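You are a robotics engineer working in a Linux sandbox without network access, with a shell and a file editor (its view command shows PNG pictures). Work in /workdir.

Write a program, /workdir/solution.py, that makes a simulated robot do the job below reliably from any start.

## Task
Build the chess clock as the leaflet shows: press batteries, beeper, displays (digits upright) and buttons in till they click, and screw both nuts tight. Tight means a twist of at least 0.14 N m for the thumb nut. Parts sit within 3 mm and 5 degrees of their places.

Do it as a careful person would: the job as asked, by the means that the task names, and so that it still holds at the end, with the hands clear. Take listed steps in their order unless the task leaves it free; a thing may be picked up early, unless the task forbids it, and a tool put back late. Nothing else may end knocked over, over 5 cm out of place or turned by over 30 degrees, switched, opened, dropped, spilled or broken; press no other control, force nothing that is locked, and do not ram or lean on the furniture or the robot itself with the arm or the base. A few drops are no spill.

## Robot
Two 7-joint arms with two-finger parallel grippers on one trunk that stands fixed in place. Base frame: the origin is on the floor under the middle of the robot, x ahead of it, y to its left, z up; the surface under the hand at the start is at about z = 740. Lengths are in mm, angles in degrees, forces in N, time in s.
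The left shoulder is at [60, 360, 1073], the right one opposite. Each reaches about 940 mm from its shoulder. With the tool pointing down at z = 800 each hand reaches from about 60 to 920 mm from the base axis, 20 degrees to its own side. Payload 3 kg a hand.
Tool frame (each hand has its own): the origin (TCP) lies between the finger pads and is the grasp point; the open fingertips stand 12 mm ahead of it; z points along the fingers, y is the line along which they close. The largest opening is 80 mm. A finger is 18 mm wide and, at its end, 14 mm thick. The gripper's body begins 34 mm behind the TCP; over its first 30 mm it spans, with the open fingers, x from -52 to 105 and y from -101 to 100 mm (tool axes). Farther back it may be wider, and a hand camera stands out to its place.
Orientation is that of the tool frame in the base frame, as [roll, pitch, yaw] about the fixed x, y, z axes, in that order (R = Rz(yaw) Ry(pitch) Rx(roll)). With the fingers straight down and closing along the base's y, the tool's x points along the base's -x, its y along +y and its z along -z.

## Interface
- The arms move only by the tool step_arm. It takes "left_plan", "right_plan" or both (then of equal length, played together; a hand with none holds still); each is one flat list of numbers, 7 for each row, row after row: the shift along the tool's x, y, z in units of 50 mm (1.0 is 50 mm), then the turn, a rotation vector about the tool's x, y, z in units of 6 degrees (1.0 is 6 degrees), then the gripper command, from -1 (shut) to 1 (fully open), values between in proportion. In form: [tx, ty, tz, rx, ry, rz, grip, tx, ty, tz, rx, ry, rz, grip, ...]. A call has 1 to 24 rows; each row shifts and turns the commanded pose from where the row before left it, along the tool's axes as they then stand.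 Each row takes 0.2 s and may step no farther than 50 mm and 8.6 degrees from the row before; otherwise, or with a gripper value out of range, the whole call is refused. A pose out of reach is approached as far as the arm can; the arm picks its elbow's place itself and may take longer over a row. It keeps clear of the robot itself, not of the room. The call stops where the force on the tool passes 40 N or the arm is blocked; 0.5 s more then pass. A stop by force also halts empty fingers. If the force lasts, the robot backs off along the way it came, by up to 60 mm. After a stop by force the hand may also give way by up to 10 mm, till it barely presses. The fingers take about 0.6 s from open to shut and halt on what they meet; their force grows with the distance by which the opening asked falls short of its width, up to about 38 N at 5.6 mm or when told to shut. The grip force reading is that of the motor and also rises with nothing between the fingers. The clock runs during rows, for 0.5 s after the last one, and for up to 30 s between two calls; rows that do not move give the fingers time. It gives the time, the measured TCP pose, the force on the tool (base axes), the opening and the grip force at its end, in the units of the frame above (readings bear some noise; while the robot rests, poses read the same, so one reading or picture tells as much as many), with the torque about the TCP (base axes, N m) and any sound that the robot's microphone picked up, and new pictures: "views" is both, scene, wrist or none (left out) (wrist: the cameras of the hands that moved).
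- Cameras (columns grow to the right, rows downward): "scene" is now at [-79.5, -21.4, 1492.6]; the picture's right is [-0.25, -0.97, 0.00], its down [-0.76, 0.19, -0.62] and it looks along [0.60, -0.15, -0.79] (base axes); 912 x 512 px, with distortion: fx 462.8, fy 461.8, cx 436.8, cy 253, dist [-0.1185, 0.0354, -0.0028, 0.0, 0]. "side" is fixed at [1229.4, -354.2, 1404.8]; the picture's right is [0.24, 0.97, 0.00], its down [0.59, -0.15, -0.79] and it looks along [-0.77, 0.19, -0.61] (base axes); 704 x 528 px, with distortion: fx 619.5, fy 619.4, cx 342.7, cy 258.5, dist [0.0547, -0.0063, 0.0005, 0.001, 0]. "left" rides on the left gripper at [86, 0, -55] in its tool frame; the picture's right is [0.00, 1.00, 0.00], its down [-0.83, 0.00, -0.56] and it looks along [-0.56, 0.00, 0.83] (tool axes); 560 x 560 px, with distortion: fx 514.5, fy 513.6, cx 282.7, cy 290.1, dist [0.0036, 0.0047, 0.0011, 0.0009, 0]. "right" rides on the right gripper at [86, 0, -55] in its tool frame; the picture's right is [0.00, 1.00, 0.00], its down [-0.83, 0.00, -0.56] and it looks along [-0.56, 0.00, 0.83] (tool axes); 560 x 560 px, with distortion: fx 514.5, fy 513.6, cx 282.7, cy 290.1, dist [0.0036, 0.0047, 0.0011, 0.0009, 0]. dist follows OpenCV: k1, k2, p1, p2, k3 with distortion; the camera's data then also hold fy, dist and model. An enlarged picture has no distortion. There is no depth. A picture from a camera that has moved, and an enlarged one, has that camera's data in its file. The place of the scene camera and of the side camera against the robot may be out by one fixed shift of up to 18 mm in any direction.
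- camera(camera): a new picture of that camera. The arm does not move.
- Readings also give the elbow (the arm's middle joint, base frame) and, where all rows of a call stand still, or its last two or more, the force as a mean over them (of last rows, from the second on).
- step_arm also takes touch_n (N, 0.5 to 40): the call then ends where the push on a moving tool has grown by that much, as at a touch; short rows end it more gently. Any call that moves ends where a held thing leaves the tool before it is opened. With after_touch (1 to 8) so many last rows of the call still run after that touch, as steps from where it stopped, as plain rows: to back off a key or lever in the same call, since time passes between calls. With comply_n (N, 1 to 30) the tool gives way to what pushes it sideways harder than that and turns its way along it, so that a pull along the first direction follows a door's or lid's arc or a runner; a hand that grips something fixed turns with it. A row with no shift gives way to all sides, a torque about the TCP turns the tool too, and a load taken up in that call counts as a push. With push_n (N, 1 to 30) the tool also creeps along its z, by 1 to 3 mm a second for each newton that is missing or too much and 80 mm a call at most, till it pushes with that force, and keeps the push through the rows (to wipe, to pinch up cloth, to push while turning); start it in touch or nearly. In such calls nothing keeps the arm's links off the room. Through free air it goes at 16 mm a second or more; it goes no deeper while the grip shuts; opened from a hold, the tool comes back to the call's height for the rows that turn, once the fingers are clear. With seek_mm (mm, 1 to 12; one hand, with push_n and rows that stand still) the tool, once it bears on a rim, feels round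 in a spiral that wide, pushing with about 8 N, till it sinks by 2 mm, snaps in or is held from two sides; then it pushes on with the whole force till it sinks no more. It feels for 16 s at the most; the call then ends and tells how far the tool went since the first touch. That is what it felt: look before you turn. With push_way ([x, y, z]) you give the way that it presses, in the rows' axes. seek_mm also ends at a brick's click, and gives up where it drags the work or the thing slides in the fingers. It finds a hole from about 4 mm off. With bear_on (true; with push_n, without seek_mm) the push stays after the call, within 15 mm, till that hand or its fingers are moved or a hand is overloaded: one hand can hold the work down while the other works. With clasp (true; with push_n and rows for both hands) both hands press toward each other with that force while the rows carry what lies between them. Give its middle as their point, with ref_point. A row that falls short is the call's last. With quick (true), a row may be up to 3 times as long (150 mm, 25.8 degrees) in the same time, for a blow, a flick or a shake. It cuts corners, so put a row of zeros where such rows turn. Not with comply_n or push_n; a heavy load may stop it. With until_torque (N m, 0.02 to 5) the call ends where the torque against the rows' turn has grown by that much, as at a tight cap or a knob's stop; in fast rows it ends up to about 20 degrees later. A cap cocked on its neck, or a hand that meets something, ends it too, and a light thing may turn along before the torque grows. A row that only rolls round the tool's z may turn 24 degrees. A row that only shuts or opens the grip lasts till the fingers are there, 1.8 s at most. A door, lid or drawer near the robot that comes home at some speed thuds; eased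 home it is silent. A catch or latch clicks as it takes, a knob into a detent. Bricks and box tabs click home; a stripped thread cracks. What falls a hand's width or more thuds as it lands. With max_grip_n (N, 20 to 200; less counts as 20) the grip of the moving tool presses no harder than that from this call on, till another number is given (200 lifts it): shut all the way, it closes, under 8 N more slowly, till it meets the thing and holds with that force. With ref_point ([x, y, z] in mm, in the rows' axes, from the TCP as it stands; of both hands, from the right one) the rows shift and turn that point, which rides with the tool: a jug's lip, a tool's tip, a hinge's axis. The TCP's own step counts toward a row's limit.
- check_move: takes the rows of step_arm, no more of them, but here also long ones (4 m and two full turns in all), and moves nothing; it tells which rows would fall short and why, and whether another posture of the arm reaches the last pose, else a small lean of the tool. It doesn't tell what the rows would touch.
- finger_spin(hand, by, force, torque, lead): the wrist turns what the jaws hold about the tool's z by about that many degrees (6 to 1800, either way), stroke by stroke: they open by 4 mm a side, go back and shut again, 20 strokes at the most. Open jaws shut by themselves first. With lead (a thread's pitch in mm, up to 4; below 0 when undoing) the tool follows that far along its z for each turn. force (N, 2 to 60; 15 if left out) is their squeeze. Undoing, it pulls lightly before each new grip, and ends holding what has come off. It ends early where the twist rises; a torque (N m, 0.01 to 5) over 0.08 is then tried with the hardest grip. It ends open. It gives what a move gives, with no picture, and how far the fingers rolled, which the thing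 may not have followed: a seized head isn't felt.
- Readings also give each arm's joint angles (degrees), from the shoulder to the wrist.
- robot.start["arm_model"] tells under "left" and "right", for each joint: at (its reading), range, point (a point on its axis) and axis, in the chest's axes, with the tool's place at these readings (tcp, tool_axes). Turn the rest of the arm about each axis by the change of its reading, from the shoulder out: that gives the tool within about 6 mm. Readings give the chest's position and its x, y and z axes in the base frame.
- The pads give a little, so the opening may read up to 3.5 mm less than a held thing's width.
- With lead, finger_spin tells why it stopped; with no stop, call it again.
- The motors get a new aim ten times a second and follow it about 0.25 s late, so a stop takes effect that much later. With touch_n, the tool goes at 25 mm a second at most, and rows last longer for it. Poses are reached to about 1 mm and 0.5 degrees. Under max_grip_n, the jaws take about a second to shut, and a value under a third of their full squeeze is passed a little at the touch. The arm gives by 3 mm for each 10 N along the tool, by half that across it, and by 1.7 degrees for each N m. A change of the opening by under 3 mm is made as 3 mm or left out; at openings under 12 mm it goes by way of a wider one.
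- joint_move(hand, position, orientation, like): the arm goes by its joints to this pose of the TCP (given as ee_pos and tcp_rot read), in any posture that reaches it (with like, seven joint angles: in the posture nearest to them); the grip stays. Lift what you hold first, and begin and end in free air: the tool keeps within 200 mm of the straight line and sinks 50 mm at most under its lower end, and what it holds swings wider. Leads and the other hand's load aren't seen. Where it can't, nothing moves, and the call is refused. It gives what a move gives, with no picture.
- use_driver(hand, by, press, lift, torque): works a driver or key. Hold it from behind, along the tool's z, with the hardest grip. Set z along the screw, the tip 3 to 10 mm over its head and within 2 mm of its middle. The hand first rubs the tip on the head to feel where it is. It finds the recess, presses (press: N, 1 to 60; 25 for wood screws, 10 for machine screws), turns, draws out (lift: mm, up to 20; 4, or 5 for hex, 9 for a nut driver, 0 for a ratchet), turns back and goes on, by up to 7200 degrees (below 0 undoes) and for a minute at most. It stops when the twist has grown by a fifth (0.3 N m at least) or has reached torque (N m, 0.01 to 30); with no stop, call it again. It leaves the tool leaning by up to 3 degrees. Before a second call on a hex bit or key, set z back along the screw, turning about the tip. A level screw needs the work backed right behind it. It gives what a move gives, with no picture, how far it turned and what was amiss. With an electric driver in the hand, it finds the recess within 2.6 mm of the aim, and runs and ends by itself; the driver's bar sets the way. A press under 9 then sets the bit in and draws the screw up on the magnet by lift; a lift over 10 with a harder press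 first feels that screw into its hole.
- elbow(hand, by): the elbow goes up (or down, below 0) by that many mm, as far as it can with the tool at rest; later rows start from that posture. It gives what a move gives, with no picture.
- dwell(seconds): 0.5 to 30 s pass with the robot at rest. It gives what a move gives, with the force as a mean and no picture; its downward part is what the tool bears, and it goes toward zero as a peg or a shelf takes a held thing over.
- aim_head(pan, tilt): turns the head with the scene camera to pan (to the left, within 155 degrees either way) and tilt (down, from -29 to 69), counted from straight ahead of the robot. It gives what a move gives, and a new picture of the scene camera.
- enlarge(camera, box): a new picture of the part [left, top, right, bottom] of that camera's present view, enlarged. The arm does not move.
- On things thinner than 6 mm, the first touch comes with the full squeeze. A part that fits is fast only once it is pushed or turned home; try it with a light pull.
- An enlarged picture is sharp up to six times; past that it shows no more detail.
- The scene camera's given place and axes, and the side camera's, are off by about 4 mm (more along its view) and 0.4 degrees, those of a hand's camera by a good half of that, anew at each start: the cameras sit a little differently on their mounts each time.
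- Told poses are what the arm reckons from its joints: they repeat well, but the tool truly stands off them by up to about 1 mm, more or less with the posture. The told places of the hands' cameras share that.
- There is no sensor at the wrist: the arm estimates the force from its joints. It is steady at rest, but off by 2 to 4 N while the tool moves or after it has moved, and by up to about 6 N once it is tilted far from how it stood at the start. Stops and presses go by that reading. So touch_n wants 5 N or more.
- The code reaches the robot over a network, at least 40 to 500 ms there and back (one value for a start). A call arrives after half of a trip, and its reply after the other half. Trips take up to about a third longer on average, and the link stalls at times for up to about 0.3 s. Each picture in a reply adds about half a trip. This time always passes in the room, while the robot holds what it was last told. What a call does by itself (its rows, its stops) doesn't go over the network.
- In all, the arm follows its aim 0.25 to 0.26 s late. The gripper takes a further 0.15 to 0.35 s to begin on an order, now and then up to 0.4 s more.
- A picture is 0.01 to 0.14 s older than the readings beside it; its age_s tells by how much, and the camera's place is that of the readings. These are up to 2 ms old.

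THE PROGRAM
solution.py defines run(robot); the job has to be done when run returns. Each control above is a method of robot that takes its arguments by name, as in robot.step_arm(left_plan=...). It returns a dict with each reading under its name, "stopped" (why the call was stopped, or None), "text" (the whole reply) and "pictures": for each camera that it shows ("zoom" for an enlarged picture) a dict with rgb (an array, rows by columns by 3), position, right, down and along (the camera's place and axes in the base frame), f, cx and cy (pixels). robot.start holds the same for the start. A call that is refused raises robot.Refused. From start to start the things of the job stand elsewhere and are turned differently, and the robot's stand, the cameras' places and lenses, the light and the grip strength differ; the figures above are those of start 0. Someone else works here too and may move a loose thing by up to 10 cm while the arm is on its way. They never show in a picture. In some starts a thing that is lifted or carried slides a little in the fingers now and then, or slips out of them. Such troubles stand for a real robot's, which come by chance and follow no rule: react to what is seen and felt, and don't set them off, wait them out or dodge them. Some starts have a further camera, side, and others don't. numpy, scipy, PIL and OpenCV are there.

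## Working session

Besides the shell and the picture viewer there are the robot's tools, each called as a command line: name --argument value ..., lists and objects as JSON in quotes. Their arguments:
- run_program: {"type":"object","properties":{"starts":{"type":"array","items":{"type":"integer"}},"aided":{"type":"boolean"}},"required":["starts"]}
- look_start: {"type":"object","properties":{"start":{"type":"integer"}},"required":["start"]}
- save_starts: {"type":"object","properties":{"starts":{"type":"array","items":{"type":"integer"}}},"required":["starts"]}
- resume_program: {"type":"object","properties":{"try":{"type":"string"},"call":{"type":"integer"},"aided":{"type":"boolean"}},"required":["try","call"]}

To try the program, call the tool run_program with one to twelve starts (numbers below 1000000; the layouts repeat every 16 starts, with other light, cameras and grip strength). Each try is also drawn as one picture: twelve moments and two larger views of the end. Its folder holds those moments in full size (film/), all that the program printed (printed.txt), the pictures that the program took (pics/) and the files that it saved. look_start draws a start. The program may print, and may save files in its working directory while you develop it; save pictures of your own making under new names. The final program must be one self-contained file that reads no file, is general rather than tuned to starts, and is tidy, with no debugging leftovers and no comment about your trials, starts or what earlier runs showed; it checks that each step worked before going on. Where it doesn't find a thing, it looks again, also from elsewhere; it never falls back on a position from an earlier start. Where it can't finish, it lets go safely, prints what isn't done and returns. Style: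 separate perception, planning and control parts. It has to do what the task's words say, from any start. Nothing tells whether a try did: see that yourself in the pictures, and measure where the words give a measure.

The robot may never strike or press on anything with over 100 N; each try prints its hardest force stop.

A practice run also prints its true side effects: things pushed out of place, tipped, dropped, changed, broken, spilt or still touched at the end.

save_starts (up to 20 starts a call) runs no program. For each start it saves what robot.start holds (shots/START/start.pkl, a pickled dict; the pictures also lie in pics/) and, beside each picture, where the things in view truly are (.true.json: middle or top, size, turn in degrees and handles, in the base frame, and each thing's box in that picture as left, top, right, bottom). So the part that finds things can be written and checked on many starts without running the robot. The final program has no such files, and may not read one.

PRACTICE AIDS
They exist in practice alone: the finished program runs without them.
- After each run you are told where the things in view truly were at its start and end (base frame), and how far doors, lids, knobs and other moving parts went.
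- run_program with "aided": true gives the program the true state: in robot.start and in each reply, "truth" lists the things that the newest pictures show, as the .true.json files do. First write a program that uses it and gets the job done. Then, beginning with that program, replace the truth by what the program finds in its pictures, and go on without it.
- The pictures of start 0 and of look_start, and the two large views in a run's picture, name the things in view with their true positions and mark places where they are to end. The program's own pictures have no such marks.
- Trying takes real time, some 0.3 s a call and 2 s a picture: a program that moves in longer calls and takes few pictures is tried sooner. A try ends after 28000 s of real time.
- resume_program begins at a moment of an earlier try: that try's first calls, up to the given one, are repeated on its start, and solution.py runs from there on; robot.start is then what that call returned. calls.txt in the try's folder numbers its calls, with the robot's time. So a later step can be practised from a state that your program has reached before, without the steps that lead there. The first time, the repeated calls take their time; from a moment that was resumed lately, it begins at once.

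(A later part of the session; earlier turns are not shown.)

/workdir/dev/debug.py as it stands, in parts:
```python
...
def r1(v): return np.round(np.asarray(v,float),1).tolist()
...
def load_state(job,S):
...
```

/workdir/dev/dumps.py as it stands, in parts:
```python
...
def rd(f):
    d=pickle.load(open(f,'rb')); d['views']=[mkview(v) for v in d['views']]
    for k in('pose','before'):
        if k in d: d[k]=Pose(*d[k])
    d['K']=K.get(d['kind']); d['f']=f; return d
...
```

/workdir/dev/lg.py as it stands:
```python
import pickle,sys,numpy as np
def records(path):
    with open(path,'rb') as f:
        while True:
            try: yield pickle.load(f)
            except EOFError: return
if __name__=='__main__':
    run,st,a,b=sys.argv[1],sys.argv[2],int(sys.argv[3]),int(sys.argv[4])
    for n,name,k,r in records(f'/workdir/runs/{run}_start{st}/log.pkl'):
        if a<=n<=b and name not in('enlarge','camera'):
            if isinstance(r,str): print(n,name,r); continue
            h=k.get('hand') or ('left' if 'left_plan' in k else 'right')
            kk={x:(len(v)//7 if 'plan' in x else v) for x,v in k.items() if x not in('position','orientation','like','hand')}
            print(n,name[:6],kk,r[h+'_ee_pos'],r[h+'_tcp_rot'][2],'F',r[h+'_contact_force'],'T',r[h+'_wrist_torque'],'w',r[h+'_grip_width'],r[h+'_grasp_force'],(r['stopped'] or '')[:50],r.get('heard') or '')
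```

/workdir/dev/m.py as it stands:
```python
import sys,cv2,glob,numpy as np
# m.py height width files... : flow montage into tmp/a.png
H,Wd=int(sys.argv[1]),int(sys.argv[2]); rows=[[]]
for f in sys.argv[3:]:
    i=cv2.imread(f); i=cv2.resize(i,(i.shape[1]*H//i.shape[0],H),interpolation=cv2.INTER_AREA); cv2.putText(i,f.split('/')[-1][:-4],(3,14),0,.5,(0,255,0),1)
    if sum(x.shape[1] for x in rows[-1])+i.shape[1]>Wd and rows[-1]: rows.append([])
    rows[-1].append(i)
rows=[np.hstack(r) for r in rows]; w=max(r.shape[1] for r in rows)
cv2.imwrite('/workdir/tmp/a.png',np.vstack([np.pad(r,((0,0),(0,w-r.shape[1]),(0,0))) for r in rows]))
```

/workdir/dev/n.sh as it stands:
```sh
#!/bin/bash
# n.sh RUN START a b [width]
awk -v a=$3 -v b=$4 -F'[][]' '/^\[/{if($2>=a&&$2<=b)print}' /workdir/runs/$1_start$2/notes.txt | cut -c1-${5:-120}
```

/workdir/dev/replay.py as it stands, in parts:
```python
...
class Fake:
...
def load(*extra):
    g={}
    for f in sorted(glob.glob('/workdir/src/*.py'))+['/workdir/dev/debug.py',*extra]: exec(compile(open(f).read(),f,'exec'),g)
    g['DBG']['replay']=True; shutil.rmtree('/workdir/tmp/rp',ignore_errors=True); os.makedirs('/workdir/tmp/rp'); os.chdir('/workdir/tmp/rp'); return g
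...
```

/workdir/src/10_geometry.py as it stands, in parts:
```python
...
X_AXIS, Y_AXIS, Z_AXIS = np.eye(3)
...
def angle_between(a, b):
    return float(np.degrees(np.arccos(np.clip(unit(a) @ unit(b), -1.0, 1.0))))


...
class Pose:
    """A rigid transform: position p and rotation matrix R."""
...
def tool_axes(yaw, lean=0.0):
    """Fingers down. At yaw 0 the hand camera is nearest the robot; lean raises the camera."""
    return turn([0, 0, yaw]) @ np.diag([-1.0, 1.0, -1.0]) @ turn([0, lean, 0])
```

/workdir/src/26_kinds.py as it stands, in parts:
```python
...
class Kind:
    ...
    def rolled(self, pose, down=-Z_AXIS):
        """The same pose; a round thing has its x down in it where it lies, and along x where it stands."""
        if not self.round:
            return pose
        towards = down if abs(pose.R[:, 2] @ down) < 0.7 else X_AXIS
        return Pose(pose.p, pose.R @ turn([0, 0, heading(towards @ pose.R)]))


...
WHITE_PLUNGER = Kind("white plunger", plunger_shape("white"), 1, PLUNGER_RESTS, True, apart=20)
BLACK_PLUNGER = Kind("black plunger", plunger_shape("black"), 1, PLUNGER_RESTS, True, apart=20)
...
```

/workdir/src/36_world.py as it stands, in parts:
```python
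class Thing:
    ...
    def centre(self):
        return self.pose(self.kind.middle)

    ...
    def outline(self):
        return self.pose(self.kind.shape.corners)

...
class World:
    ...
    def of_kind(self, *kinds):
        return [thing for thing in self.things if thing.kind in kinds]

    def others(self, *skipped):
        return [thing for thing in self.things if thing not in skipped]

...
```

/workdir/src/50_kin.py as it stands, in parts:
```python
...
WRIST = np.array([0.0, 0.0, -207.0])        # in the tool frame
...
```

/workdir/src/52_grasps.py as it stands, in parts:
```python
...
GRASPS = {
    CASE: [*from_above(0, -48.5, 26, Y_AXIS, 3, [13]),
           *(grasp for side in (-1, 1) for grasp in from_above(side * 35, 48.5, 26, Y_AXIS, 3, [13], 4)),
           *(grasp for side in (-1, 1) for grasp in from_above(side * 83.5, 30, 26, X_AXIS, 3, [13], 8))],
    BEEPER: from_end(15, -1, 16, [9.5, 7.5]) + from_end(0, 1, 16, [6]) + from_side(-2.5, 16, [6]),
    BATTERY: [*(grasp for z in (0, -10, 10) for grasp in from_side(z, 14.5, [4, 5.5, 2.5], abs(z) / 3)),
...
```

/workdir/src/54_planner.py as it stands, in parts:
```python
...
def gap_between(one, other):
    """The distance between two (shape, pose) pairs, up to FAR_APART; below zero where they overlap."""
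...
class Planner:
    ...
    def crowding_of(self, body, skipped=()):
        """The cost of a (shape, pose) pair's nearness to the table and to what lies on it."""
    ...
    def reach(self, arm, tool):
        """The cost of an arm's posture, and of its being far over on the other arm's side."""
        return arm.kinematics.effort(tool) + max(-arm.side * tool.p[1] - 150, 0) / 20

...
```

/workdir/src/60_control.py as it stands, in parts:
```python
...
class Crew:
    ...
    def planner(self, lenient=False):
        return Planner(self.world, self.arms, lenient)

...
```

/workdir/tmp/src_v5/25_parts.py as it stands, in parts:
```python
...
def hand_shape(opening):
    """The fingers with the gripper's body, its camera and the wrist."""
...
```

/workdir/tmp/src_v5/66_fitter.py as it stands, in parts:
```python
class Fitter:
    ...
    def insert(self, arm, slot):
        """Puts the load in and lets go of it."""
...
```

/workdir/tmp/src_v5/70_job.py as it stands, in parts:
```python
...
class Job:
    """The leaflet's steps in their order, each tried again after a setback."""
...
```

View /workdir/tmp/b.png

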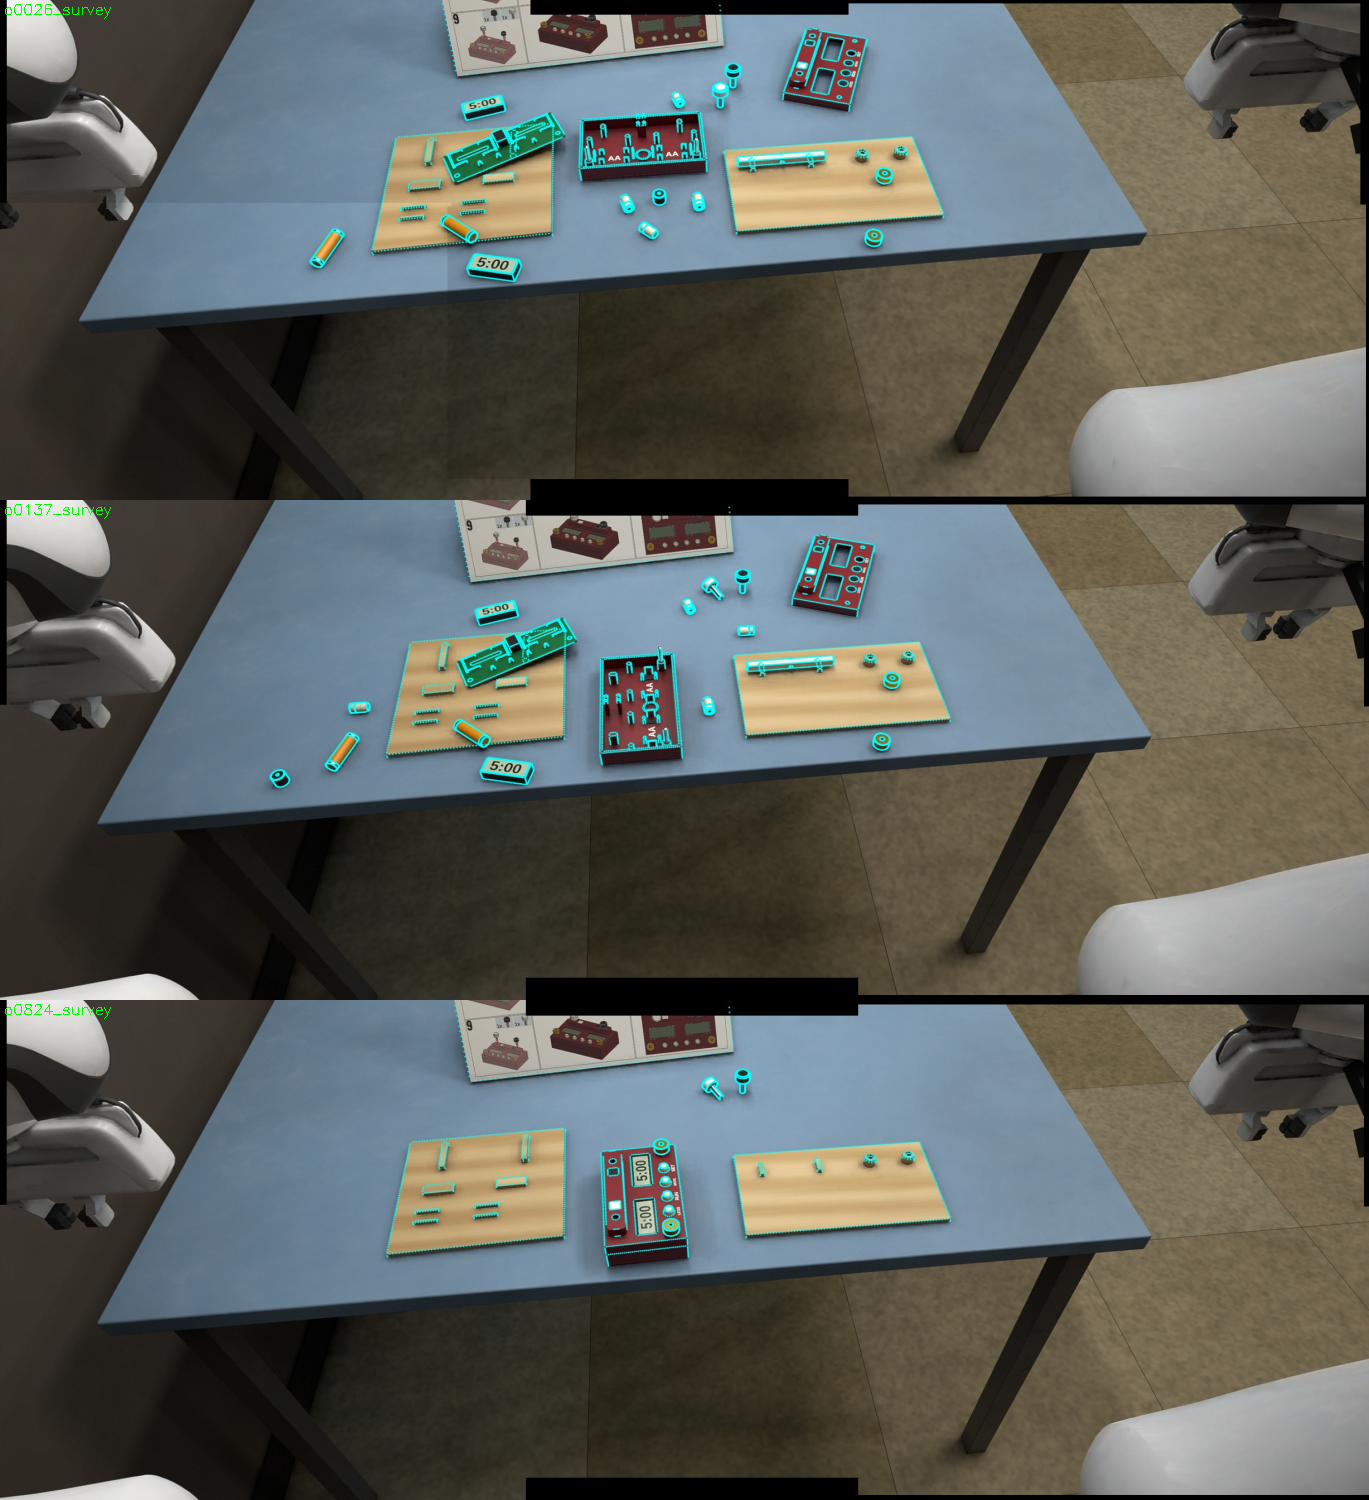

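```bash
cd /workdir; sed -n 120,200p dev/debug.py; cat dev/mk.sh; ls runs/042_start71/pics | head -60 | tr '\n' ' '; ls dev tmp | head -100 | tr '\n' ' '
```

```text
        t=W.clock if n=='clock' else Thing(K[n],None); t.pose,t.doubt=Pose(*P),d; W.things.append(t)
    for a,s in zip(job.crew.arms,S['arms']):
        a.calibrated=True; a.correction=Pose(*s['cor']); a.palette=Palette.__new__(Palette); a.palette.cast=s['cast']; a.opening=s['opening']; a.aim=Pose(*s['aim']); a.drift=s['drift']; a.lens.focal,a.lens.centre=s['lens']
        a.kinematics.__dict__.update(s['kin']|dict(tool=Pose(*s['kin']['tool'])))
        if s['load']: a.load=Load(Thing(K[s['load'][0]],Pose()),Pose(*s['load'][1]),s['load'][2])
import sys as _sys, builtins as _b
def quiet(f):
    """All prints go to notes.txt; only the last lines are echoed."""
    def g(robot):
        if DBG.get('replay'): return f(robot)
        out=_sys.stdout; _sys.stdout=open('notes.txt','w')
        try: f(robot)
        except Exception: traceback.print_exc(file=_sys.stdout)
        finally: _sys.stdout.close(); _sys.stdout=out; print(''.join(l[:160]+'\n' for l in open('notes.txt').read().split('\n')[-2:-1]))
    return g
@wrap_method(Fitter,'lower')
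def _(old,self,arm,slot,tool,frame):
    DBG['ref']=(tool,frame); save_state(DBG['job'],'above '+slot.name); note(' frame',r1(frame.offset_from(self.world.clock.pose))); old(self,arm,slot,tool,frame)
@wrap_method(Arm,'feel')
def _(old,self,shift,force,pace=2.0):
    t=old(self,shift,force,pace)
    if DBG.get('ref') and self.load: tool,frame=DBG['ref']; note('  feel',force,t,r1(frame.R.T@(self.pose.p-tool.p)),'F',r1(self.force),'w',self.width)
    return t
@wrap_method(Job,'__init__')
def _(old,self,robot):
    old(self,robot); DBG['job']=self
    if 'STATE' in globals(): load_state(self,STATE)
@wrap_method(Job,'install')
def _(old,self,slot):
    note('==',slot.name); old(self,slot); DBG['ref']=None; save_state(self,slot.name)
@wrap_method(Handler,'look_from')
def _(old,self,pick,backs):
    DBG['ref']=None
    if backs[0]>100: note(' pick',pick.thing.kind.name,pick.arm.name,round(pick.cost),r1(pick.thing.centre))
    return old(self,pick,backs)
@wrap_method(Job,'steps')
def _(old,self):
    skip=[s.name for s in SLOTS[:FIRST]]
    for i,(name,action,needed) in enumerate(old(self)):
        if 'STATE' in globals() and (i<3 or any(s.name in name for s in self.world.seated)): continue
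        if any(n in name for n in skip): continue
        def traced(action=action):
            try: action()
            except Setback: raise
            except Exception: traceback.print_exc(file=_sys.stdout); raise
        yield name,traced,needed
        if i==2: save_state(self,'begun')
        if name==globals().get('LAST'): return
@wrap_method(Setback,'__init__')
def _(old,self,*a):
    old(self,*a); note(' SB',str(a[0])[:150])
run=quiet(run)
#!/bin/bash
# usage: mk.sh extra.py  -> solution.py = src + extra
cd /workdir; cat src/*.py "$@" > solution.py
000_left.json 000_left.png 000_right.json 000_right.png 000_scene.json 000_scene.png 000_side.json 000_side.png 006_scene.json 006_scene.png 007_zoom.json 007_zoom.png 008_zoom.json 008_zoom.png 009_zoom.json 009_zoom.png 010_zoom.json 010_zoom.png 011_zoom.json 011_zoom.png 012_zoom.json 012_zoom.png 016_left.json 016_left.png 020_left.json 020_left.png 024_left.json 024_left.png 028_left.json 028_left.png 032_left.json 032_left.png 036_zoom.json 036_zoom.png 038_zoom.json 038_zoom.png 041_zoom.json 041_zoom.png 044_zoom.json 044_zoom.png 057_zoom.json 057_zoom.png 069_zoom.json 069_zoom.png 071_zoom.json 071_zoom.png 073_zoom.json 073_zoom.png 077_zoom.json 077_zoom.png 088_zoom.json 088_zoom.png 1002_scene.json 1002_scene.png 1003_zoom.json 1003_zoom.png 1004_zoom.json 1004_zoom.png 1005_zoom.json 1005_zoom.png dev: base.py collect.py core.py data.py debug.py dims.py dumps.py ed.py exp1.py exp2.py exp3.py exp4.py exp5.py exp6.py exp7.py feel.py judge.py lg.py m.py maps.py measure.py mk.sh models0.py mont.py n.sh nuts.py pics.py rect.py replay.py res.sh show.py sum.sh surveys.py tail.sh tr.py unused.py  tmp: a.png an1.py an2.py an3.py b.png c1.py cal.pkl e1.py e2.py e3.py e4.py f16.pkl f18.pkl f19.pkl f23.pkl f24.pkl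 f25.pkl f26.pkl f27.pkl f28.pkl f29.pkl f30.pkl first.py flip.py m0.png m1.png m1.py m2.png m2.py m3.png p1.py p2.py p3.py p4.py p5.py pix.pkl r.py rp s16.png s18.png s19.png s23.png s24.png s25.png s26.png s27.png s28.png s29.png s30.png src_v1 src_v2 src_v3 src_v4 src_v5 state.py t.py t1.py t10.py t11.py t12.py t13.py 
```

```bash
cd /workdir; python dev/lg.py 042 71 66 128 | cut -c1-150; dev/n.sh 042 66 915 1120 200 | grep -v swing
```

```text
66 step_a {'right_plan': 5, 'touch_n': 9} [614.6, 30.9, 755.9] -167.0 F [0.3, -0.5, 0.1] T [0.06, -0.12, 0.13] w 20.9 0.2  
67 step_a {'right_plan': 1} [614.7, 30.8, 756.2] -167.0 F [0.3, -0.5, 0.0] T [0.05, -0.11, 0.13] w 11.9 32.5  
68 step_a {'right_plan': 4} [614.8, 30.2, 786.0] -167.0 F [0.2, 1.3, -2.4] T [-0.02, -0.05, 0.08] w 11.9 31.7  
69 step_a {'right_plan': 18} [759.8, -122.0, 824.8] 90.3 F [-0.8, 2.0, -1.9] T [-0.16, -0.05, 0.1] w 11.9 32.0  
70 step_a {'right_plan': 2} [759.5, -123.4, 814.5] 89.9 F [-1.3, 1.1, -0.9] T [-0.04, -0.13, 0.07] w 11.9 31.9  
72 step_a {'right_plan': 3} [759.9, -122.3, 788.9] 89.9 F [-0.5, -0.2, -1.6] T [0.0, -0.14, 0.09] w 11.9 32.0  
73 step_a {'right_plan': 13, 'touch_n': 6} [759.3, -121.8, 755.9] 89.9 F [-0.3, 0.9, -0.6] T [-0.12, -0.11, 0.15] w 11.9 31.8 stopped in row 13 (right
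74 step_a {'right_plan': 2, 'touch_n': 6} [759.3, -121.8, 755.9] 89.9 F [-0.9, 1.0, -0.8] T [-0.15, -0.11, 0.16] w 11.9 32.2 stopped in row 2 (right h
75 step_a {'right_plan': 1} [759.3, -121.8, 755.9] 89.9 F [-0.6, 1.1, -1.0] T [-0.14, -0.1, 0.16] w 18.9 0.1  
76 step_a {'right_plan': 5} [759.5, -122.1, 781.1] 89.9 F [-1.6, 0.3, -1.4] T [0.04, -0.37, 0.0] w 18.9 0.0  
77 step_a {'right_plan': 17} [430.3, -600.7, 999.1] -180.0 F [0.2, 1.7, -2.1] T [-0.1, -0.02, 0.2] w 18.9 0.1  
78 step_a {'right_plan': 2} [430.2, -600.7, 1000.2] 179.9 F [-0.1, 2.1, -2.2] T [-0.19, -0.11, 0.14] w 18.9 0.0  
79 step_a {'left_plan': 16} [633.1, -10.7, 908.0] 89.9 F [-1.2, 3.0, 0.1] T [-0.27, 0.01, 0.08] w 80.1 0.0  
80 step_a {'left_plan': 2} [633.0, -10.7, 908.0] 90.2 F [-0.4, 2.5, -1.1] T [-0.29, 0.08, 0.14] w 80.1 0.0  
82 step_a {'left_plan': 2} [682.7, -10.7, 908.8] 90.2 F [-1.5, 0.8, 1.7] T [-0.02, -0.23, 0.0] w 80.1 0.2  
84 step_a {'left_plan': 3} [582.1, -11.2, 907.6] 90.2 F [-1.0, 0.1, -2.2] T [0.05, 0.04, 0.02] w 80.1 0.0  
86 step_a {'left_plan': 5} [630.0, -11.1, 823.0] 90.1 F [0.0, 0.0, 1.9] T [0.13, -0.1, 0.01] w 80.1 0.1  
87 step_a {'left_plan': 2} [629.7, -10.8, 822.5] 90.1 F [-0.6, -0.7, 1.7] T [0.13, -0.23, 0.03] w 80.1 0.1  
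89 step_a {'left_plan': 3} [629.3, -9.9, 792.2] 89.6 F [-2.1, 1.1, -2.5] T [-0.15, -0.46, -0.01] w 23.5 0.0  
90 step_a {'left_plan': 6} [629.5, -10.6, 785.3] 90.1 F [-1.5, 0.3, -0.8] T [-0.04, -0.14, 0.06] w 23.5 0.0  
91 step_a {'left_plan': 6} [629.4, -10.3, 779.7] 90.1 F [-1.3, 0.8, -0.5] T [-0.04, -0.22, 0.16] w 23.5 0.0  
92 step_a {'left_plan': 5, 'touch_n': 9} [629.5, -10.8, 757.2] 90.1 F [0.3, 1.3, 0.4] T [-0.23, -0.12, -0.03] w 23.5 0.1  
93 step_a {'left_plan': 1} [629.5, -10.8, 757.3] 90.1 F [0.4, 1.4, 0.4] T [-0.24, -0.11, -0.02] w 14.7 31.9  
94 step_a {'left_plan': 4} [629.5, -11.1, 787.2] 90.1 F [-2.3, 1.6, -1.5] T [-0.15, -0.27, 0.05] w 14.7 32.1  
95 step_a {'left_plan': 24} [565.5, 374.1, 828.1] -126.7 F [-1.1, 0.3, -0.7] T [0.16, -0.02, 0.01] w 14.7 32.0  
96 step_a {'left_plan': 5} [549.8, 470.4, 827.4] -90.1 F [-0.8, 2.2, 0.5] T [-0.36, -0.25, 0.0] w 14.7 32.0  
97 step_a {'left_plan': 2} [549.7, 470.3, 817.4] -90.2 F [-0.4, 0.0, 1.9] T [0.02, -0.15, 0.05] w 14.7 31.7  
99 step_a {'left_plan': 3} [550.0, 469.1, 792.5] -89.8 F [-0.1, 1.4, 1.4] T [-0.38, -0.02, 0.02] w 14.7 31.2  
100 step_a {'left_plan': 13, 'touch_n': 6} [550.4, 468.9, 757.3] -89.7 F [-3.2, 0.5, 0.7] T [0.01, -0.38, 0.04] w 14.7 32.4 stopped in row 13 (left ha
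101 step_a {'left_plan': 1} [550.4, 468.8, 757.3] -89.7 F [-3.3, 0.6, 0.5] T [0.0, -0.38, 0.04] w 21.8 0.1  
102 step_a {'left_plan': 5} [549.9, 469.0, 781.8] -89.8 F [-3.1, -0.2, -0.5] T [0.2, -0.31, 0.07] w 21.8 0.0  
103 step_a {'left_plan': 24} [667.2, 45.7, 909.4] 103.8 F [-0.4, 1.3, -1.8] T [-0.13, -0.1, 0.03] w 79.4 0.0  
104 step_a {'left_plan': 2} [678.3, 7.7, 917.2] 89.9 F [-2.6, 2.3, 1.5] T [-0.3, -0.34, -0.14] w 79.4 0.1  
105 step_a {'left_plan': 2} [678.0, 7.6, 916.7] 89.8 F [-2.7, 0.9, 1.4] T [-0.18, -0.32, -0.22] w 79.4 0.0  
107 step_a {'left_plan': 2} [727.9, 7.5, 917.7] 89.8 F [-1.0, 0.4, 0.8] T [-0.02, -0.29, -0.07] w 79.4 0.0  
109 step_a {'left_plan': 3} [627.6, 9.0, 916.2] 89.8 F [-1.3, 1.6, 0.1] T [-0.05, -0.05, -0.13] w 79.4 0.1  
111 step_a {'left_plan': 5} [676.7, 7.3, 830.0] 89.4 F [0.6, 0.8, -0.8] T [-0.02, 0.28, -0.08] w 79.4 0.0  
112 step_a {'left_plan': 2} [676.6, 7.1, 831.6] 89.9 F [0.1, 1.2, -1.0] T [-0.04, 0.16, -0.06] w 79.4 0.0  
114 step_a {'left_plan': 3} [676.5, 8.1, 799.1] 89.4 F [0.0, 2.5, -1.1] T [-0.14, -0.06, -0.02] w 11.4 0.1  
115 step_a {'left_plan': 6} [676.4, 7.9, 793.3] 89.9 F [0.3, 0.8, -0.2] T [-0.04, 0.06, -0.01] w 11.4 0.0  
116 step_a {'left_plan': 6} [676.3, 8.0, 787.6] 89.9 F [-1.2, 1.0, 1.3] T [-0.02, -0.17, -0.04] w 11.4 0.0  
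117 step_a {'left_plan': 5, 'touch_n': 9} [676.6, 7.7, 765.7] 89.9 F [-1.3, 0.6, 0.1] T [-0.11, 0.03, 0.15] w 11.4 0.0  
118 step_a {'left_plan': 1} [676.7, 7.7, 765.8] 89.7 F [-0.8, 0.6, -0.8] T [-0.05, 0.0, 0.23] w 2.9 31.9  
119 step_a {'left_plan': 4} [676.7, 7.9, 795.2] 89.6 F [-3.1, 2.4, -6.5] T [-0.15, -0.04, -0.07] w 2.9 32.7  
120 step_a {'left_plan': 16} [619.2, -19.5, 835.4] 179.1 F [0.2, 2.3, -4.7] T [-0.38, -0.06, 0.07] w 2.9 32.5  
121 step_a {'left_plan': 2} [619.9, -18.5, 825.7] 179.8 F [-0.4, 1.5, -4.0] T [-0.32, -0.12, -0.09] w 2.9 31.8  
123 step_a {'left_plan': 3} [620.1, -19.6, 800.7] -179.7 F [-1.6, 1.4, -3.5] T [-0.25, -0.24, -0.01] w 2.9 32.0  
124 step_a {'left_plan': 13, 'touch_n': 6} [619.5, -19.6, 766.0] -179.6 F [-5.1, 2.8, 1.1] T [-0.1, -0.42, 0.01] w 2.9 31.7  
125 step_a {'left_plan': 1} [619.4, -19.6, 765.9] -179.7 F [-0.8, 2.1, -1.0] T [-0.09, 0.06, -0.11] w 9.9 0.0  
126 step_a {'left_plan': 5} [619.4, -19.1, 788.5] -179.7 F [-2.7, 0.0, -1.1] T [0.1, -0.23, -0.07] w 9.9 0.0  
127 step_a {'left_plan': 17} [429.4, 500.0, 998.1] 179.9 F [-3.0, -0.1, -0.9] T [0.17, -0.37, 0.16] w 9.9 0.1  
128 step_a {'left_plan': 2} [429.8, 500.1, 1047.9] -180.0 F [-0.8, 2.2, 1.3] T [-0.19, -0.05, 0.15] w 9.9 0.0  
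[915]   feel 6 True [0.4, 0.4, -0.4] F [0.0, 1.3, 1.3] w 20.5
[923]  clock [0.2, 0.3, -0.1, -0.0] sup [0.64, 0.54]
[923]  seat white plunger [0.4, 0.6, -0.8, -0.1, 0.4, -0.0] sup0.79 
[923] == black plunger
[923]  pick black plunger right 5 [838.3, -245.8, 758.5]
[930]  measured black plunger [835.7, -245.0, 758.8] tilt0.0 d [-0.4, -0.1, 0.3] sup [0.78, 0.79]
[931]    ! step_arm thud 
[933]  SB the black plunger is not where it was
[945]  survey unseen []
[945] == black plunger
[945]  pick black plunger right 68 [854.7, -281.0, 748.9]
[952]  measured black plunger [850.8, -279.8, 750.6] tilt80.4 d [-0.4, 1.4, 1.9] sup [0.83, 0.83]
[952]  SB there is no room for the fingers round the black plunger
[964]  survey unseen []
[964] == black plunger
[964]  pick black plunger right 82 [854.6, -280.8, 748.9]
[971]  measured black plunger [851.4, -281.2, 748.9] tilt80.2 d [0.1, -0.2, 0.0] sup [0.82, 0.83]
[976]  SB there is no room for the fingers round the black plunger
[988]  survey unseen []
[988] == black plunger
[988]  SEARCH black plunger
[1023]  discovered black plunger [843.1, -282.1, 748.9] 74
[1023]  pick black plunger right 94 [843.1, -282.1, 748.9]
[1031]  measured black plunger [843.1, -282.7, 748.7] tilt74.0 d [0.0, 0.0, 0.0] sup [0.85, 0.84]
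[1036]  SB there is no room for the fingers round the black plunger
[1048]  survey unseen []
[1048] == black plunger
[1048]  pick black plunger right 79 [840.3, -282.4, 748.9]
[1055]  measured black plunger [839.2, -281.4, 749.1] tilt74.0 d [0.0, 0.3, 0.5] sup [0.81, 0.82]
[1062]  SB there is no room for the fingers round the black plunger
[1074]  survey unseen []
[1074] == black plunger
[1074]  pick black plunger right 80 [830.3, -281.5, 748.9]
[1081]  measured black plunger [829.7, -281.0, 748.3] tilt74.0 d [-0.0, -0.5, -0.4] sup [0.84, 0.84]
[1086]  SB there is no room for the fingers round the black plunger
[1098]  survey unseen []
[1098] == black plunger
[1098]  pick black plunger right 19 [824.6, -283.8, 745.8]
[1105]  measured black plunger [817.8, -281.1, 750.3] tilt89.9 d [0.7, 1.3, 4.4] sup [0.84, 0.76]
[1108]  close [-0.3, 0.0, 0.1, -0.0, 0.0, 0.2] sup0.82
[1113]  grip right black plunger 6.7 at [11.9, 0.0, 12.5] err [-0.2, 0.3, -0.1, 0.0, 0.0, 0.4]
[1114]  handover
[1120]  held black plunger [-0.1, -0.2, -0.1, -0.0, -0.0, 0.0] sup0.72 
```

```bash
cd /workdir; cat dev/replay.py | head -60; cat dev/base.py | head -40; cat dev/dumps.py; ls runs/042_start71 | grep -E "^d08|^s07|^s08"; grep -n "def plunger_shape" -A12 src/25_parts.py;  grep -n "def hand_shape" -B16 -A22 src/25_parts.py; grep -n "def leaflet_shape" -A10 src/25_parts.py
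```

```text
"""python dev/replay.py RUN [extra files]: runs src+extras offline against the logged replies (cwd tmp/rp)."""
import sys,os,glob,pickle,cv2,shutil
def records(run):
    with open(f'{run}/log.pkl','rb') as f:
        while True:
            try: yield pickle.load(f)
            except EOFError: return
class End(BaseException): pass
class Fake:
    class Refused(Exception): pass
    def __init__(s,run,first=0):
        s.run=run; s.L=list(records(run)); s.i=0; s.files=dict(zip([n for n,_,_,r in s.L if not isinstance(r,str) and r['pictures']],sorted({int(os.path.basename(f).split('_')[0]) for f in glob.glob(run+'/pics/*.png')}))); s.start=s.fill(s.L[0]); s.i=first
        if first: s.start={**s.start,**{k:v for k,v in s.L[first][3].items() if k!='pictures'}}
    def fill(s,rec):
        n,_,_,r=rec
        if isinstance(r,str): raise s.Refused(r)
        for c,p in r['pictures'].items(): p['rgb']=cv2.imread(f'{s.run}/pics/{s.files[n]:03d}_{c}.png')[...,::-1]
        return r
    def __getattr__(s,name):
        def call(**k):
            s.i+=1
            if s.i>=len(s.L) or s.L[s.i][1]!=name: raise End(f'replay ends at {s.i}: wanted {name}, had {s.L[s.i][1] if s.i<len(s.L) else None}')
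            return s.fill(s.L[s.i])
        return call
def load(*extra):
    g={}
    for f in sorted(glob.glob('/workdir/src/*.py'))+['/workdir/dev/debug.py',*extra]: exec(compile(open(f).read(),f,'exec'),g)
    g['DBG']['replay']=True; shutil.rmtree('/workdir/tmp/rp',ignore_errors=True); os.makedirs('/workdir/tmp/rp'); os.chdir('/workdir/tmp/rp'); return g
if __name__=='__main__':
    run=os.path.abspath(sys.argv[1]); g=load(*[os.path.abspath(f) for f in sys.argv[2:]])
    try: g['run'](Fake(run))
    except End as e: print(e)
import cv2, numpy as np, pickle, time
from scipy.spatial.transform import Rotation as Rot
def rpy(v): return Rot.from_euler('xyz', v, degrees=True).as_matrix()
def rv(v): return Rot.from_rotvec(v, degrees=True).as_matrix()
def Rz(a): return rv([0,0,a])
def down(yaw, tilt=0):
    "yaw 0: camera toward the robot. tilt>0: camera side lower"
    return Rz(yaw) @ np.diag([-1.,1,-1]) @ rv([0,-tilt,0])
class Bot:
    def __init__(s, robot):
        s.r=robot; s.last=robot.start; s.grip={'left':1.,'right':1.}; s.log=[]
    def pose(s,h): return np.array(s.last[h+'_ee_pos']), rpy(s.last[h+'_tcp_rot'])
    def call(s,name,**k):
        r=getattr(s.r,name)(**k)
        if 'left_ee_pos' in r: s.last=r
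        return r
    def rows(s,h,p,R,step=45,turn=8):
        p0,R0=s.pose(h); w=Rot.from_matrix(R0.T@R).as_rotvec(degrees=True)
        n=max(1,int(np.ceil(max(np.linalg.norm(p-p0)/step,np.linalg.norm(w)/turn))))
        return [list((R0@rv(w*i/n)).T@(p-p0)/n/50)+list(w/n/6)+[s.grip[h]] for i in range(n)]
    def move(s,h,p,R=None,step=45,turn=8,**k):
        p=np.array(p,float); R=s.pose(h)[1] if R is None else R
        rows=s.rows(h,p,R,step,turn)
        while rows:
            r=s.call('step_arm',**{h+'_plan':[float(x) for row in rows[:24] for x in row]},**k); rows=rows[24:]
            if r['stopped']: print('stopped',r['stopped']); break
        return r
    def setgrip(s,h,w,**k):
        s.grip[h]=w/40-1
        return s.call('step_arm',**{h+'_plan':[0,0,0,0,0,0,s.grip[h]]},**k)
    def shot(s,cam,tag='',box=None):
        r=s.call('camera',camera=cam) if box is None else s.call('enlarge',camera=cam,box=box)
        p=list(r['pictures'].values())[0]
        s.log.append(dict(tag=tag,cam=cam,pic=p,truth=r.get('truth'),read={k:v for k,v in s.last.items() if k not in('pictures','truth')}))
        return p
    def look(s,h,pt,yaw,tilt,dist,tag='',**k):
        R=down(yaw,tilt); al=R@np.array([-.56,0,.83]); p=np.array(pt)-al*dist-R@np.array([86,0,-55])
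        s.move(h,p,R); e=np.linalg.norm(s.pose(h)[0]-p)
        print(tag,yaw,tilt,p.round(),'err',e.round(2),s.last[h+'_joint angles'])
        return s.shot(h,tag,**k)
import sys,glob,pickle,time; sys.path.insert(0,'/workdir/dev'); from replay import load
g=load(); globals().update(g); import os; os.chdir('/workdir')
K={k.name:k for k in [CASE,LEAFLET,*TRAYS,*PARTS]}
def mkview(d):
    v=View.__new__(View); v.rgb=d['rgb']; v.focal,v.centre=d['focal'],d['centre']; v.size=np.array(v.rgb.shape[1::-1]); v.camera=Pose(*d['camera']); v.told=Pose(*d['told'])
    v.smooth=cv2.GaussianBlur(v.rgb.astype(np.float32),(0,0),0.8); v.palette=Palette.__new__(Palette); v.palette.cast=d['cast']
    v.screens=[(K[n].shape if isinstance(n,str) else fingers_shape(int(n)),Pose(p,R)) for n,p,R in d['screens'] if n!='clock']; return v
def rd(f):
    d=pickle.load(open(f,'rb')); d['views']=[mkview(v) for v in d['views']]
    for k in('pose','before'):
        if k in d: d[k]=Pose(*d[k])
    d['K']=K.get(d['kind']); d['f']=f; return d
def dumps(pat): return (rd(f) for f in sorted(glob.glob('/workdir/runs/'+pat)))
def draw(items,name='/workdir/tmp/a.png',H=400,W=1600):
    ims=[]
    for view,shape,pose,tag in items:
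        im=np.clip(view.rgb[...,::-1]*(190/max(np.percentile(view.rgb,97),40)),0,255).astype('u1').copy()
        for u in Edges(view,shape,pose).pixels: cv2.circle(im,(int(u[0]*16),int(u[1]*16)),16,(255,255,0),-1,cv2.LINE_AA,4)
        im=cv2.resize(im,(H,H),interpolation=cv2.INTER_AREA); cv2.putText(im,tag,(3,14),0,.5,(0,255,0),1); ims.append(im)
    n=W//H; ims+=[ims[0]*0]*(-len(ims)%n); cv2.imwrite(name,np.vstack([np.hstack(ims[i:i+n]) for i in range(0,len(ims),n)]))
d0824_survey.pkl
d0864_m.pkl
d0874_survey.pkl
d0881_m.pkl
d0891_survey.pkl
s0751_above_right_nut.pkl
s0763_right_nut.pkl
115:def plunger_shape(colour):
116-    shape = Shape(colour, 1.0)
117-    shape.lathe(0, 0, [(3, 0), (4, 1.3), (4, 25)], [1], "any")
118-    shape.lathe(0, 0, [(11, 25), (11, 35), (9, 37)], [0, 1, 2])
119-    return shape
120-
121-
122-def rocker_shape():
123-    """Origin in the middle of the axle, which runs along y."""
124-    shape = Shape("white", 2.0)
125-    shape.block(0, 0, 119.9, 9.9, -5, 5, radius=0.75)
126-    shape.rect(0, 0, 119.9, 9.9, -5, radius=-0.75)
127-    shape.box(0, 0, 4, 20, -2, 2, "any")
164-
165-
166-FINGERTIP = 12.0
167-
168-
169-@functools.cache
170-def fingers_shape(opening):
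171-    """The two fingers in the tool frame."""
172-    shape = Shape("black", 2.5)
173-    for side in (-1, 1):
174-        for width, inner, outer, low, high in ((18, 0, 14, -6, FINGERTIP), (20, 5, 20, -15, -6), (22, 7, 25, -34, -15)):
175-            shape.block(0, side * (opening + inner + outer) / 2, width, outer - inner, low, high)
176-    return shape
177-
178-
179-@functools.cache
180:def hand_shape(opening):
181-    """The fingers with the gripper's body, its camera and the wrist."""
182-    shape = Shape("black", 10.0)
183-    shape.include(fingers_shape(opening), Pose())
184-    shape.block(0, 0, 46, 202, -44, -34)
185-    shape.block(0, 0, 62, 202, -112, -44)
186-    shape.block(-40, 0, 24, 40, -86, -45)
187-    shape.block(93, 0, 32, 30, -88, -52)
188-    shape.block(55, 0, 60, 12, -102, -70)
189-    shape.block(0, 0, 96, 184, -150, -112)
190-    shape.lathe(0, 0, [(65, -270), (65, -150)], [0, 1])
191-    return shape
192-
193-
157:def leaflet_shape():
158-    """The printed plate, with its origin at the middle of its foot."""
159-    shape = Shape("paper", 8.0)
160-    shape.box(0, 151, 423, 302, -3, 0)
161-    shape.rect(0, 151, 423, 302, 0)
162-    shape.box(0, 150, 380, 250, 0, 0.1, "any")
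163-    return shape
164-
165-
166-FINGERTIP = 12.0
167-
```

```bash
cd /workdir; cat > dev/stage.py <<'E'
"""stage(run, statefile): a Job with the world of a saved state (offline; for the planner)."""
import sys,glob,pickle,time; sys.path.insert(0,'/workdir/dev')
from dumps import *
from replay import Fake
def stage(run,state):
    run='/workdir/runs/'+run; f=glob.glob(f'{run}/s{state}*.pkl')[0]; S=pickle.load(open(f,'rb'))
    job=Job(Fake(run)); load_state(job,S); return job
E
cat > tmp/t.py <<'E'
import sys; sys.path.insert(0,'/workdir/dev')
from stage import *
job=stage('042_start71','0763'); W=job.world
t=W.of_kind(WHITE_PLUNGER)[0]; d=rd('/workdir/runs/042_start71/d0864_m.pkl'); t.pose=d['pose']; t.doubt=.5
print([(x.kind.name,x.pose,x.doubt) for x in W.things]); print(t.pose.R[:,2])
P=job.crew.planner(); arm=job.crew.arms[1]
pose=t.kind.rolled(t.pose)
for g in GRASPS[t.kind]:
    tool=pose@g.pose
    if angle_between(tool.R[:,2],-Z_AXIS)>36: continue
    print(r1(tool.p),r1(tool.R[:,2]),r1(tool.R[:,0]),'crowd',round(P.crowding_of((hand_shape(g.width+8),tool),[t]),1),'reach',round(P.reach(arm,tool),1), round(np.linalg.norm(tool(WRIST)-arm.kinematics.shoulder)))
top=np.r_[t.centre[:2],t.outline[:,2].max()+24]
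for q in range(0,360,45):
  for lean in (0,):
    p=Pose(top,tool_axes(t.pose.yaw+q)); print(q,P.reach(arm,p),job.crew.planner(True).crowding_of((hand_shape(0),p)))
E
python tmp/t.py; grep -n "def tool_axes" -A6 src/10_geometry.py
```

```text
[('leaflet', at [945.5  79.1 743.6], turned -84.8, tilted 60.0, 8.0), ('square tray', at [684.8 242.9 740.7], turned -88.3, tilted 0.1, 0.5), ('long tray', at [ 635.5 -239.   738.9], turned -90.2, tilted 0.0, 0.5), ('clock', at [617.2  24.4 739.8], turned 1.9, tilted 0.0, 0.5), ('white plunger', at [ 842. -100.  744.], turned 33.1, tilted 74.0, 0.5), ('black plunger', at [ 859.3 -134.5  740. ], turned -7.5, tilted 0.0, 2.0)]
[0.80491441 0.52538137 0.27583908]
[849.8, -94.9, 755.0] [0.2, 0.2, -1.0] [-0.8, -0.5, -0.3] crowd inf reach 4.4 787
[849.8, -94.9, 755.0] [0.2, 0.2, -1.0] [0.8, 0.5, 0.3] crowd inf reach 7.8 787
[847.8, -96.2, 756.0] [0.4, 0.3, -0.9] [-0.7, -0.5, -0.5] crowd inf reach 1.6 749
[851.0, -94.1, 757.2] [0.1, 0.0, -1.0] [0.8, 0.5, 0.1] crowd inf reach inf 828
[851.0, -94.1, 757.2] [0.1, 0.0, -1.0] [-0.8, -0.5, -0.1] crowd inf reach inf 828
[847.8, -96.2, 756.0] [0.4, 0.3, -0.9] [0.7, 0.5, 0.5] crowd inf reach 5.9 749
[849.4, -95.1, 756.5] [0.2, 0.2, -1.0] [-0.8, -0.5, -0.3] crowd inf reach 4.4 786
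[849.4, -95.1, 756.5] [0.2, 0.2, -1.0] [0.8, 0.5, 0.3] crowd inf reach 7.8 786
0 inf 0.0
45 inf 0.0
90 inf 0.0
135 inf 0.0
180 inf 0.0
225 inf 0.0
270 inf 0.0
315 inf 0.0
98:def tool_axes(yaw, lean=0.0):
99-    """Fingers down. At yaw 0 the hand camera is nearest the robot; lean raises the camera."""
100-    return turn([0, 0, yaw]) @ np.diag([-1.0, 1.0, -1.0]) @ turn([0, lean, 0])
101-
102-
```

```bash
cd /workdir; cat > tmp/t.py <<'E'
import sys; sys.path.insert(0,'/workdir/dev')
from stage import *
def show(run,state,dump,kind):
    job=stage(run,state); W=job.world
    t=W.of_kind(kind)[0]; d=rd(f'/workdir/runs/{run}/d{dump}_m.pkl'); t.pose=d['pose']; t.doubt=.5
    print([(x.kind.name,x.pose,x.doubt) for x in W.things]); print(t.pose.R[:,2])
    P=job.crew.planner(); arm=job.crew.arms[1]
    pose=t.kind.rolled(t.pose)
    for g in GRASPS[t.kind]:
        tool=pose@g.pose
        if angle_between(tool.R[:,2],-Z_AXIS)>36: continue
        body=(hand_shape(g.width+4.5),tool)
        print(r1(tool.p),r1(tool.R[:,2]),r1(tool.R[:,0]),'low',r1(tool(body[0].probes)[:,2].min()),[(o.kind.name,round(gap_between(body,(o.kind.shape,o.pose)),1)) for o in W.others(t) if gap_between(body,(o.kind.shape,o.pose))<12],'reach',round(P.reach(arm,tool),1), round(np.linalg.norm(tool(WRIST)-arm.kinematics.shoulder)))
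show('042_start71','0763','0864',WHITE_PLUNGER)
import glob
s=sorted(glob.glob('/workdir/runs/042_start66/s*white_plunger*'))[-1].split('/s')[-1][:4]
for d in ('0952','1031','1081'): show('042_start66',s,d,BLACK_PLUNGER)
E
python tmp/t.py; python dev/m.py 300 600 runs/042_start66/o0930_m* runs/042_start66/o0933* runs/042_start66/o0952_m* runs/042_start66/o1031_m* runs/042_start66/o1081_m* runs/042_start66/o1105_m*
```

```text
[('leaflet', at [945.5  79.1 743.6], turned -84.8, tilted 60.0, 8.0), ('square tray', at [684.8 242.9 740.7], turned -88.3, tilted 0.1, 0.5), ('long tray', at [ 635.5 -239.   738.9], turned -90.2, tilted 0.0, 0.5), ('clock', at [617.2  24.4 739.8], turned 1.9, tilted 0.0, 0.5), ('white plunger', at [ 842. -100.  744.], turned 33.1, tilted 74.0, 0.5), ('black plunger', at [ 859.3 -134.5  740. ], turned -7.5, tilted 0.0, 2.0)]
[0.80491441 0.52538137 0.27583908]
[849.8, -94.9, 755.0] [0.2, 0.2, -1.0] [-0.8, -0.5, -0.3] low 741.0 [('black plunger', np.float64(-3.9))] reach 4.4 787
[849.8, -94.9, 755.0] [0.2, 0.2, -1.0] [0.8, 0.5, 0.3] low 741.0 [('black plunger', np.float64(-3.9))] reach 7.8 787
[847.8, -96.2, 756.0] [0.4, 0.3, -0.9] [-0.7, -0.5, -0.5] low 741.2 [('black plunger', np.float64(-3.9))] reach 1.6 749
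[851.0, -94.1, 757.2] [0.1, 0.0, -1.0] [0.8, 0.5, 0.1] low 744.6 [('black plunger', np.float64(-3.3))] reach inf 828
[851.0, -94.1, 757.2] [0.1, 0.0, -1.0] [-0.8, -0.5, -0.1] low 744.6 [('black plunger', np.float64(-3.3))] reach inf 828
[847.8, -96.2, 756.0] [0.4, 0.3, -0.9] [0.7, 0.5, 0.5] low 741.2 [('black plunger', np.float64(-3.9))] reach 5.9 749
[849.4, -95.1, 756.5] [0.2, 0.2, -1.0] [-0.8, -0.5, -0.3] low 742.5 [('black plunger', np.float64(-3.9))] reach 4.4 786
[849.4, -95.1, 756.5] [0.2, 0.2, -1.0] [0.8, 0.5, 0.3] low 742.5 [('black plunger', np.float64(-3.9))] reach 7.8 786
[('leaflet', at [905.2 -42.6 743.6], turned -95.3, tilted 60.1, 8.0), ('square tray', at [714.4 212.5 740.7], turned -93.6, tilted 0.2, 0.5), ('long tray', at [ 639.4 -332.2  739.5], turned -92.5, tilted 0.3, 0.5), ('clock', at [597.7 -28.1 740. ], turned -88.1, tilted 0.0, 0.5), ('black plunger', at [ 843.1 -263.3  747.5], turned -98.8, tilted 80.4, 0.5)]
[ 0.41385    -0.89486848  0.16714836]
[847.5, -272.8, 757.4] [0.1, -0.2, -1.0] [-0.4, 0.9, -0.2] low 744.0 [('leaflet', np.float64(-1.7))] reach 3.9 790
[847.5, -272.8, 757.4] [0.1, -0.2, -1.0] [0.4, -0.9, 0.2] low 744.0 [('leaflet', np.float64(-1.7))] reach 3.5 790
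[846.6, -270.7, 758.6] [0.2, -0.3, -0.9] [-0.4, 0.8, -0.4] low 744.1 [('leaflet', np.float64(-1.3))] reach 2.9 781
[848.2, -274.4, 759.3] [-0.0, 0.0, -1.0] [0.4, -0.9, -0.0] low 746.9 [('leaflet', np.float64(-14.8))] reach 6.8 803
[848.2, -274.4, 759.3] [-0.0, 0.0, -1.0] [-0.4, 0.9, 0.0] low 746.9 [('leaflet', np.float64(-14.8))] reach 7.1 803
[846.6, -270.7, 758.6] [0.2, -0.3, -0.9] [0.4, -0.8, 0.4] low 744.1 [('leaflet', np.float64(-1.3))] reach 2.5 781
[847.4, -272.6, 758.8] [0.1, -0.2, -1.0] [-0.4, 0.9, -0.2] low 745.5 [('leaflet', np.float64(-1.7))] reach 3.8 790
[847.4, -272.6, 758.8] [0.1, -0.2, -1.0] [0.4, -0.9, 0.2] low 745.5 [('leaflet', np.float64(-1.7))] reach 3.5 790
[('leaflet', at [905.2 -42.6 743.6], turned -95.3, tilted 60.1, 8.0), ('square tray', at [714.4 212.5 740.7], turned -93.6, tilted 0.2, 0.5), ('long tray', at [ 639.4 -332.2  739.5], turned -92.5, tilted 0.3, 0.5), ('clock', at [597.7 -28.1 740. ], turned -88.1, tilted 0.0, 0.5), ('black plunger', at [ 836.5 -266.2  743.6], turned -68.3, tilted 74.0, 0.5)]
[ 0.35477638 -0.8933839   0.27567903]
[840.0, -274.9, 754.6] [0.1, -0.3, -1.0] [-0.4, 0.9, -0.3] low 740.6 [('leaflet', np.float64(-1.4))] reach 2.7 781
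[840.0, -274.9, 754.6] [0.1, -0.3, -1.0] [0.4, -0.9, 0.3] low 740.6 [('leaflet', np.float64(-1.5))] reach 2.3 781
[839.1, -272.6, 755.6] [0.2, -0.4, -0.9] [-0.3, 0.8, -0.5] low 740.8 [('leaflet', np.float64(-0.5))] reach 3.7 776
[840.5, -276.3, 756.7] [0.0, -0.1, -1.0] [0.4, -0.9, 0.1] low 744.1 [('leaflet', np.float64(-12.3))] reach 3.2 789
[840.5, -276.3, 756.7] [0.0, -0.1, -1.0] [-0.4, 0.9, -0.1] low 744.1 [('leaflet', np.float64(-12.3))] reach 3.6 789
[839.1, -272.6, 755.6] [0.2, -0.4, -0.9] [0.3, -0.8, 0.5] low 740.8 [('leaflet', np.float64(-0.9))] reach 2.1 776
[839.8, -274.5, 756.0] [0.1, -0.3, -1.0] [-0.4, 0.9, -0.3] low 742.0 [('leaflet', np.float64(-0.7))] reach 2.7 780
[839.8, -274.5, 756.0] [0.1, -0.3, -1.0] [0.4, -0.9, 0.3] low 742.0 [('leaflet', np.float64(-0.7))] reach 2.3 780
[('leaflet', at [905.2 -42.6 743.6], turned -95.3, tilted 60.1, 8.0), ('square tray', at [714.4 212.5 740.7], turned -93.6, tilted 0.2, 0.5), ('long tray', at [ 639.4 -332.2  739.5], turned -92.5, tilted 0.3, 0.5), ('clock', at [597.7 -28.1 740. ], turned -88.1, tilted 0.0, 0.5), ('black plunger', at [ 830.9 -263.2  743.2], turned -93.9, tilted 74.0, 0.5)]
[-0.06486611 -0.95905589  0.27568858]
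[830.3, -272.6, 754.2] [-0.0, -0.3, -1.0] [0.1, 1.0, -0.3] low 740.2 [('leaflet', np.float64(-10.0))] reach 8.5 797
[830.3, -272.6, 754.2] [-0.0, -0.3, -1.0] [-0.1, -1.0, 0.3] low 740.2 [('leaflet', np.float64(-10.0))] reach 4.5 797
[830.5, -270.1, 755.2] [-0.0, -0.5, -0.9] [0.1, 0.9, -0.5] low 740.3 [('leaflet', np.float64(-8.4))] reach inf 811
[830.2, -274.1, 756.3] [-0.0, -0.1, -1.0] [-0.1, -1.0, 0.1] low 743.7 [('leaflet', np.float64(-5.2))] reach 2.5 786
[830.2, -274.1, 756.3] [-0.0, -0.1, -1.0] [0.1, 1.0, -0.1] low 743.7 [('leaflet', np.float64(-5.2))] reach 5.0 786
[830.5, -270.1, 755.2] [-0.0, -0.5, -0.9] [-0.1, -0.9, 0.5] low 740.3 [('leaflet', np.float64(-8.4))] reach inf 811
[830.3, -272.1, 755.6] [-0.0, -0.3, -1.0] [0.1, 1.0, -0.3] low 741.6 [('leaflet', np.float64(-8.5))] reach 8.5 797
[830.3, -272.1, 755.6] [-0.0, -0.3, -1.0] [-0.1, -1.0, 0.3] low 741.6 [('leaflet', np.float64(-8.5))] reach 4.5 797
```

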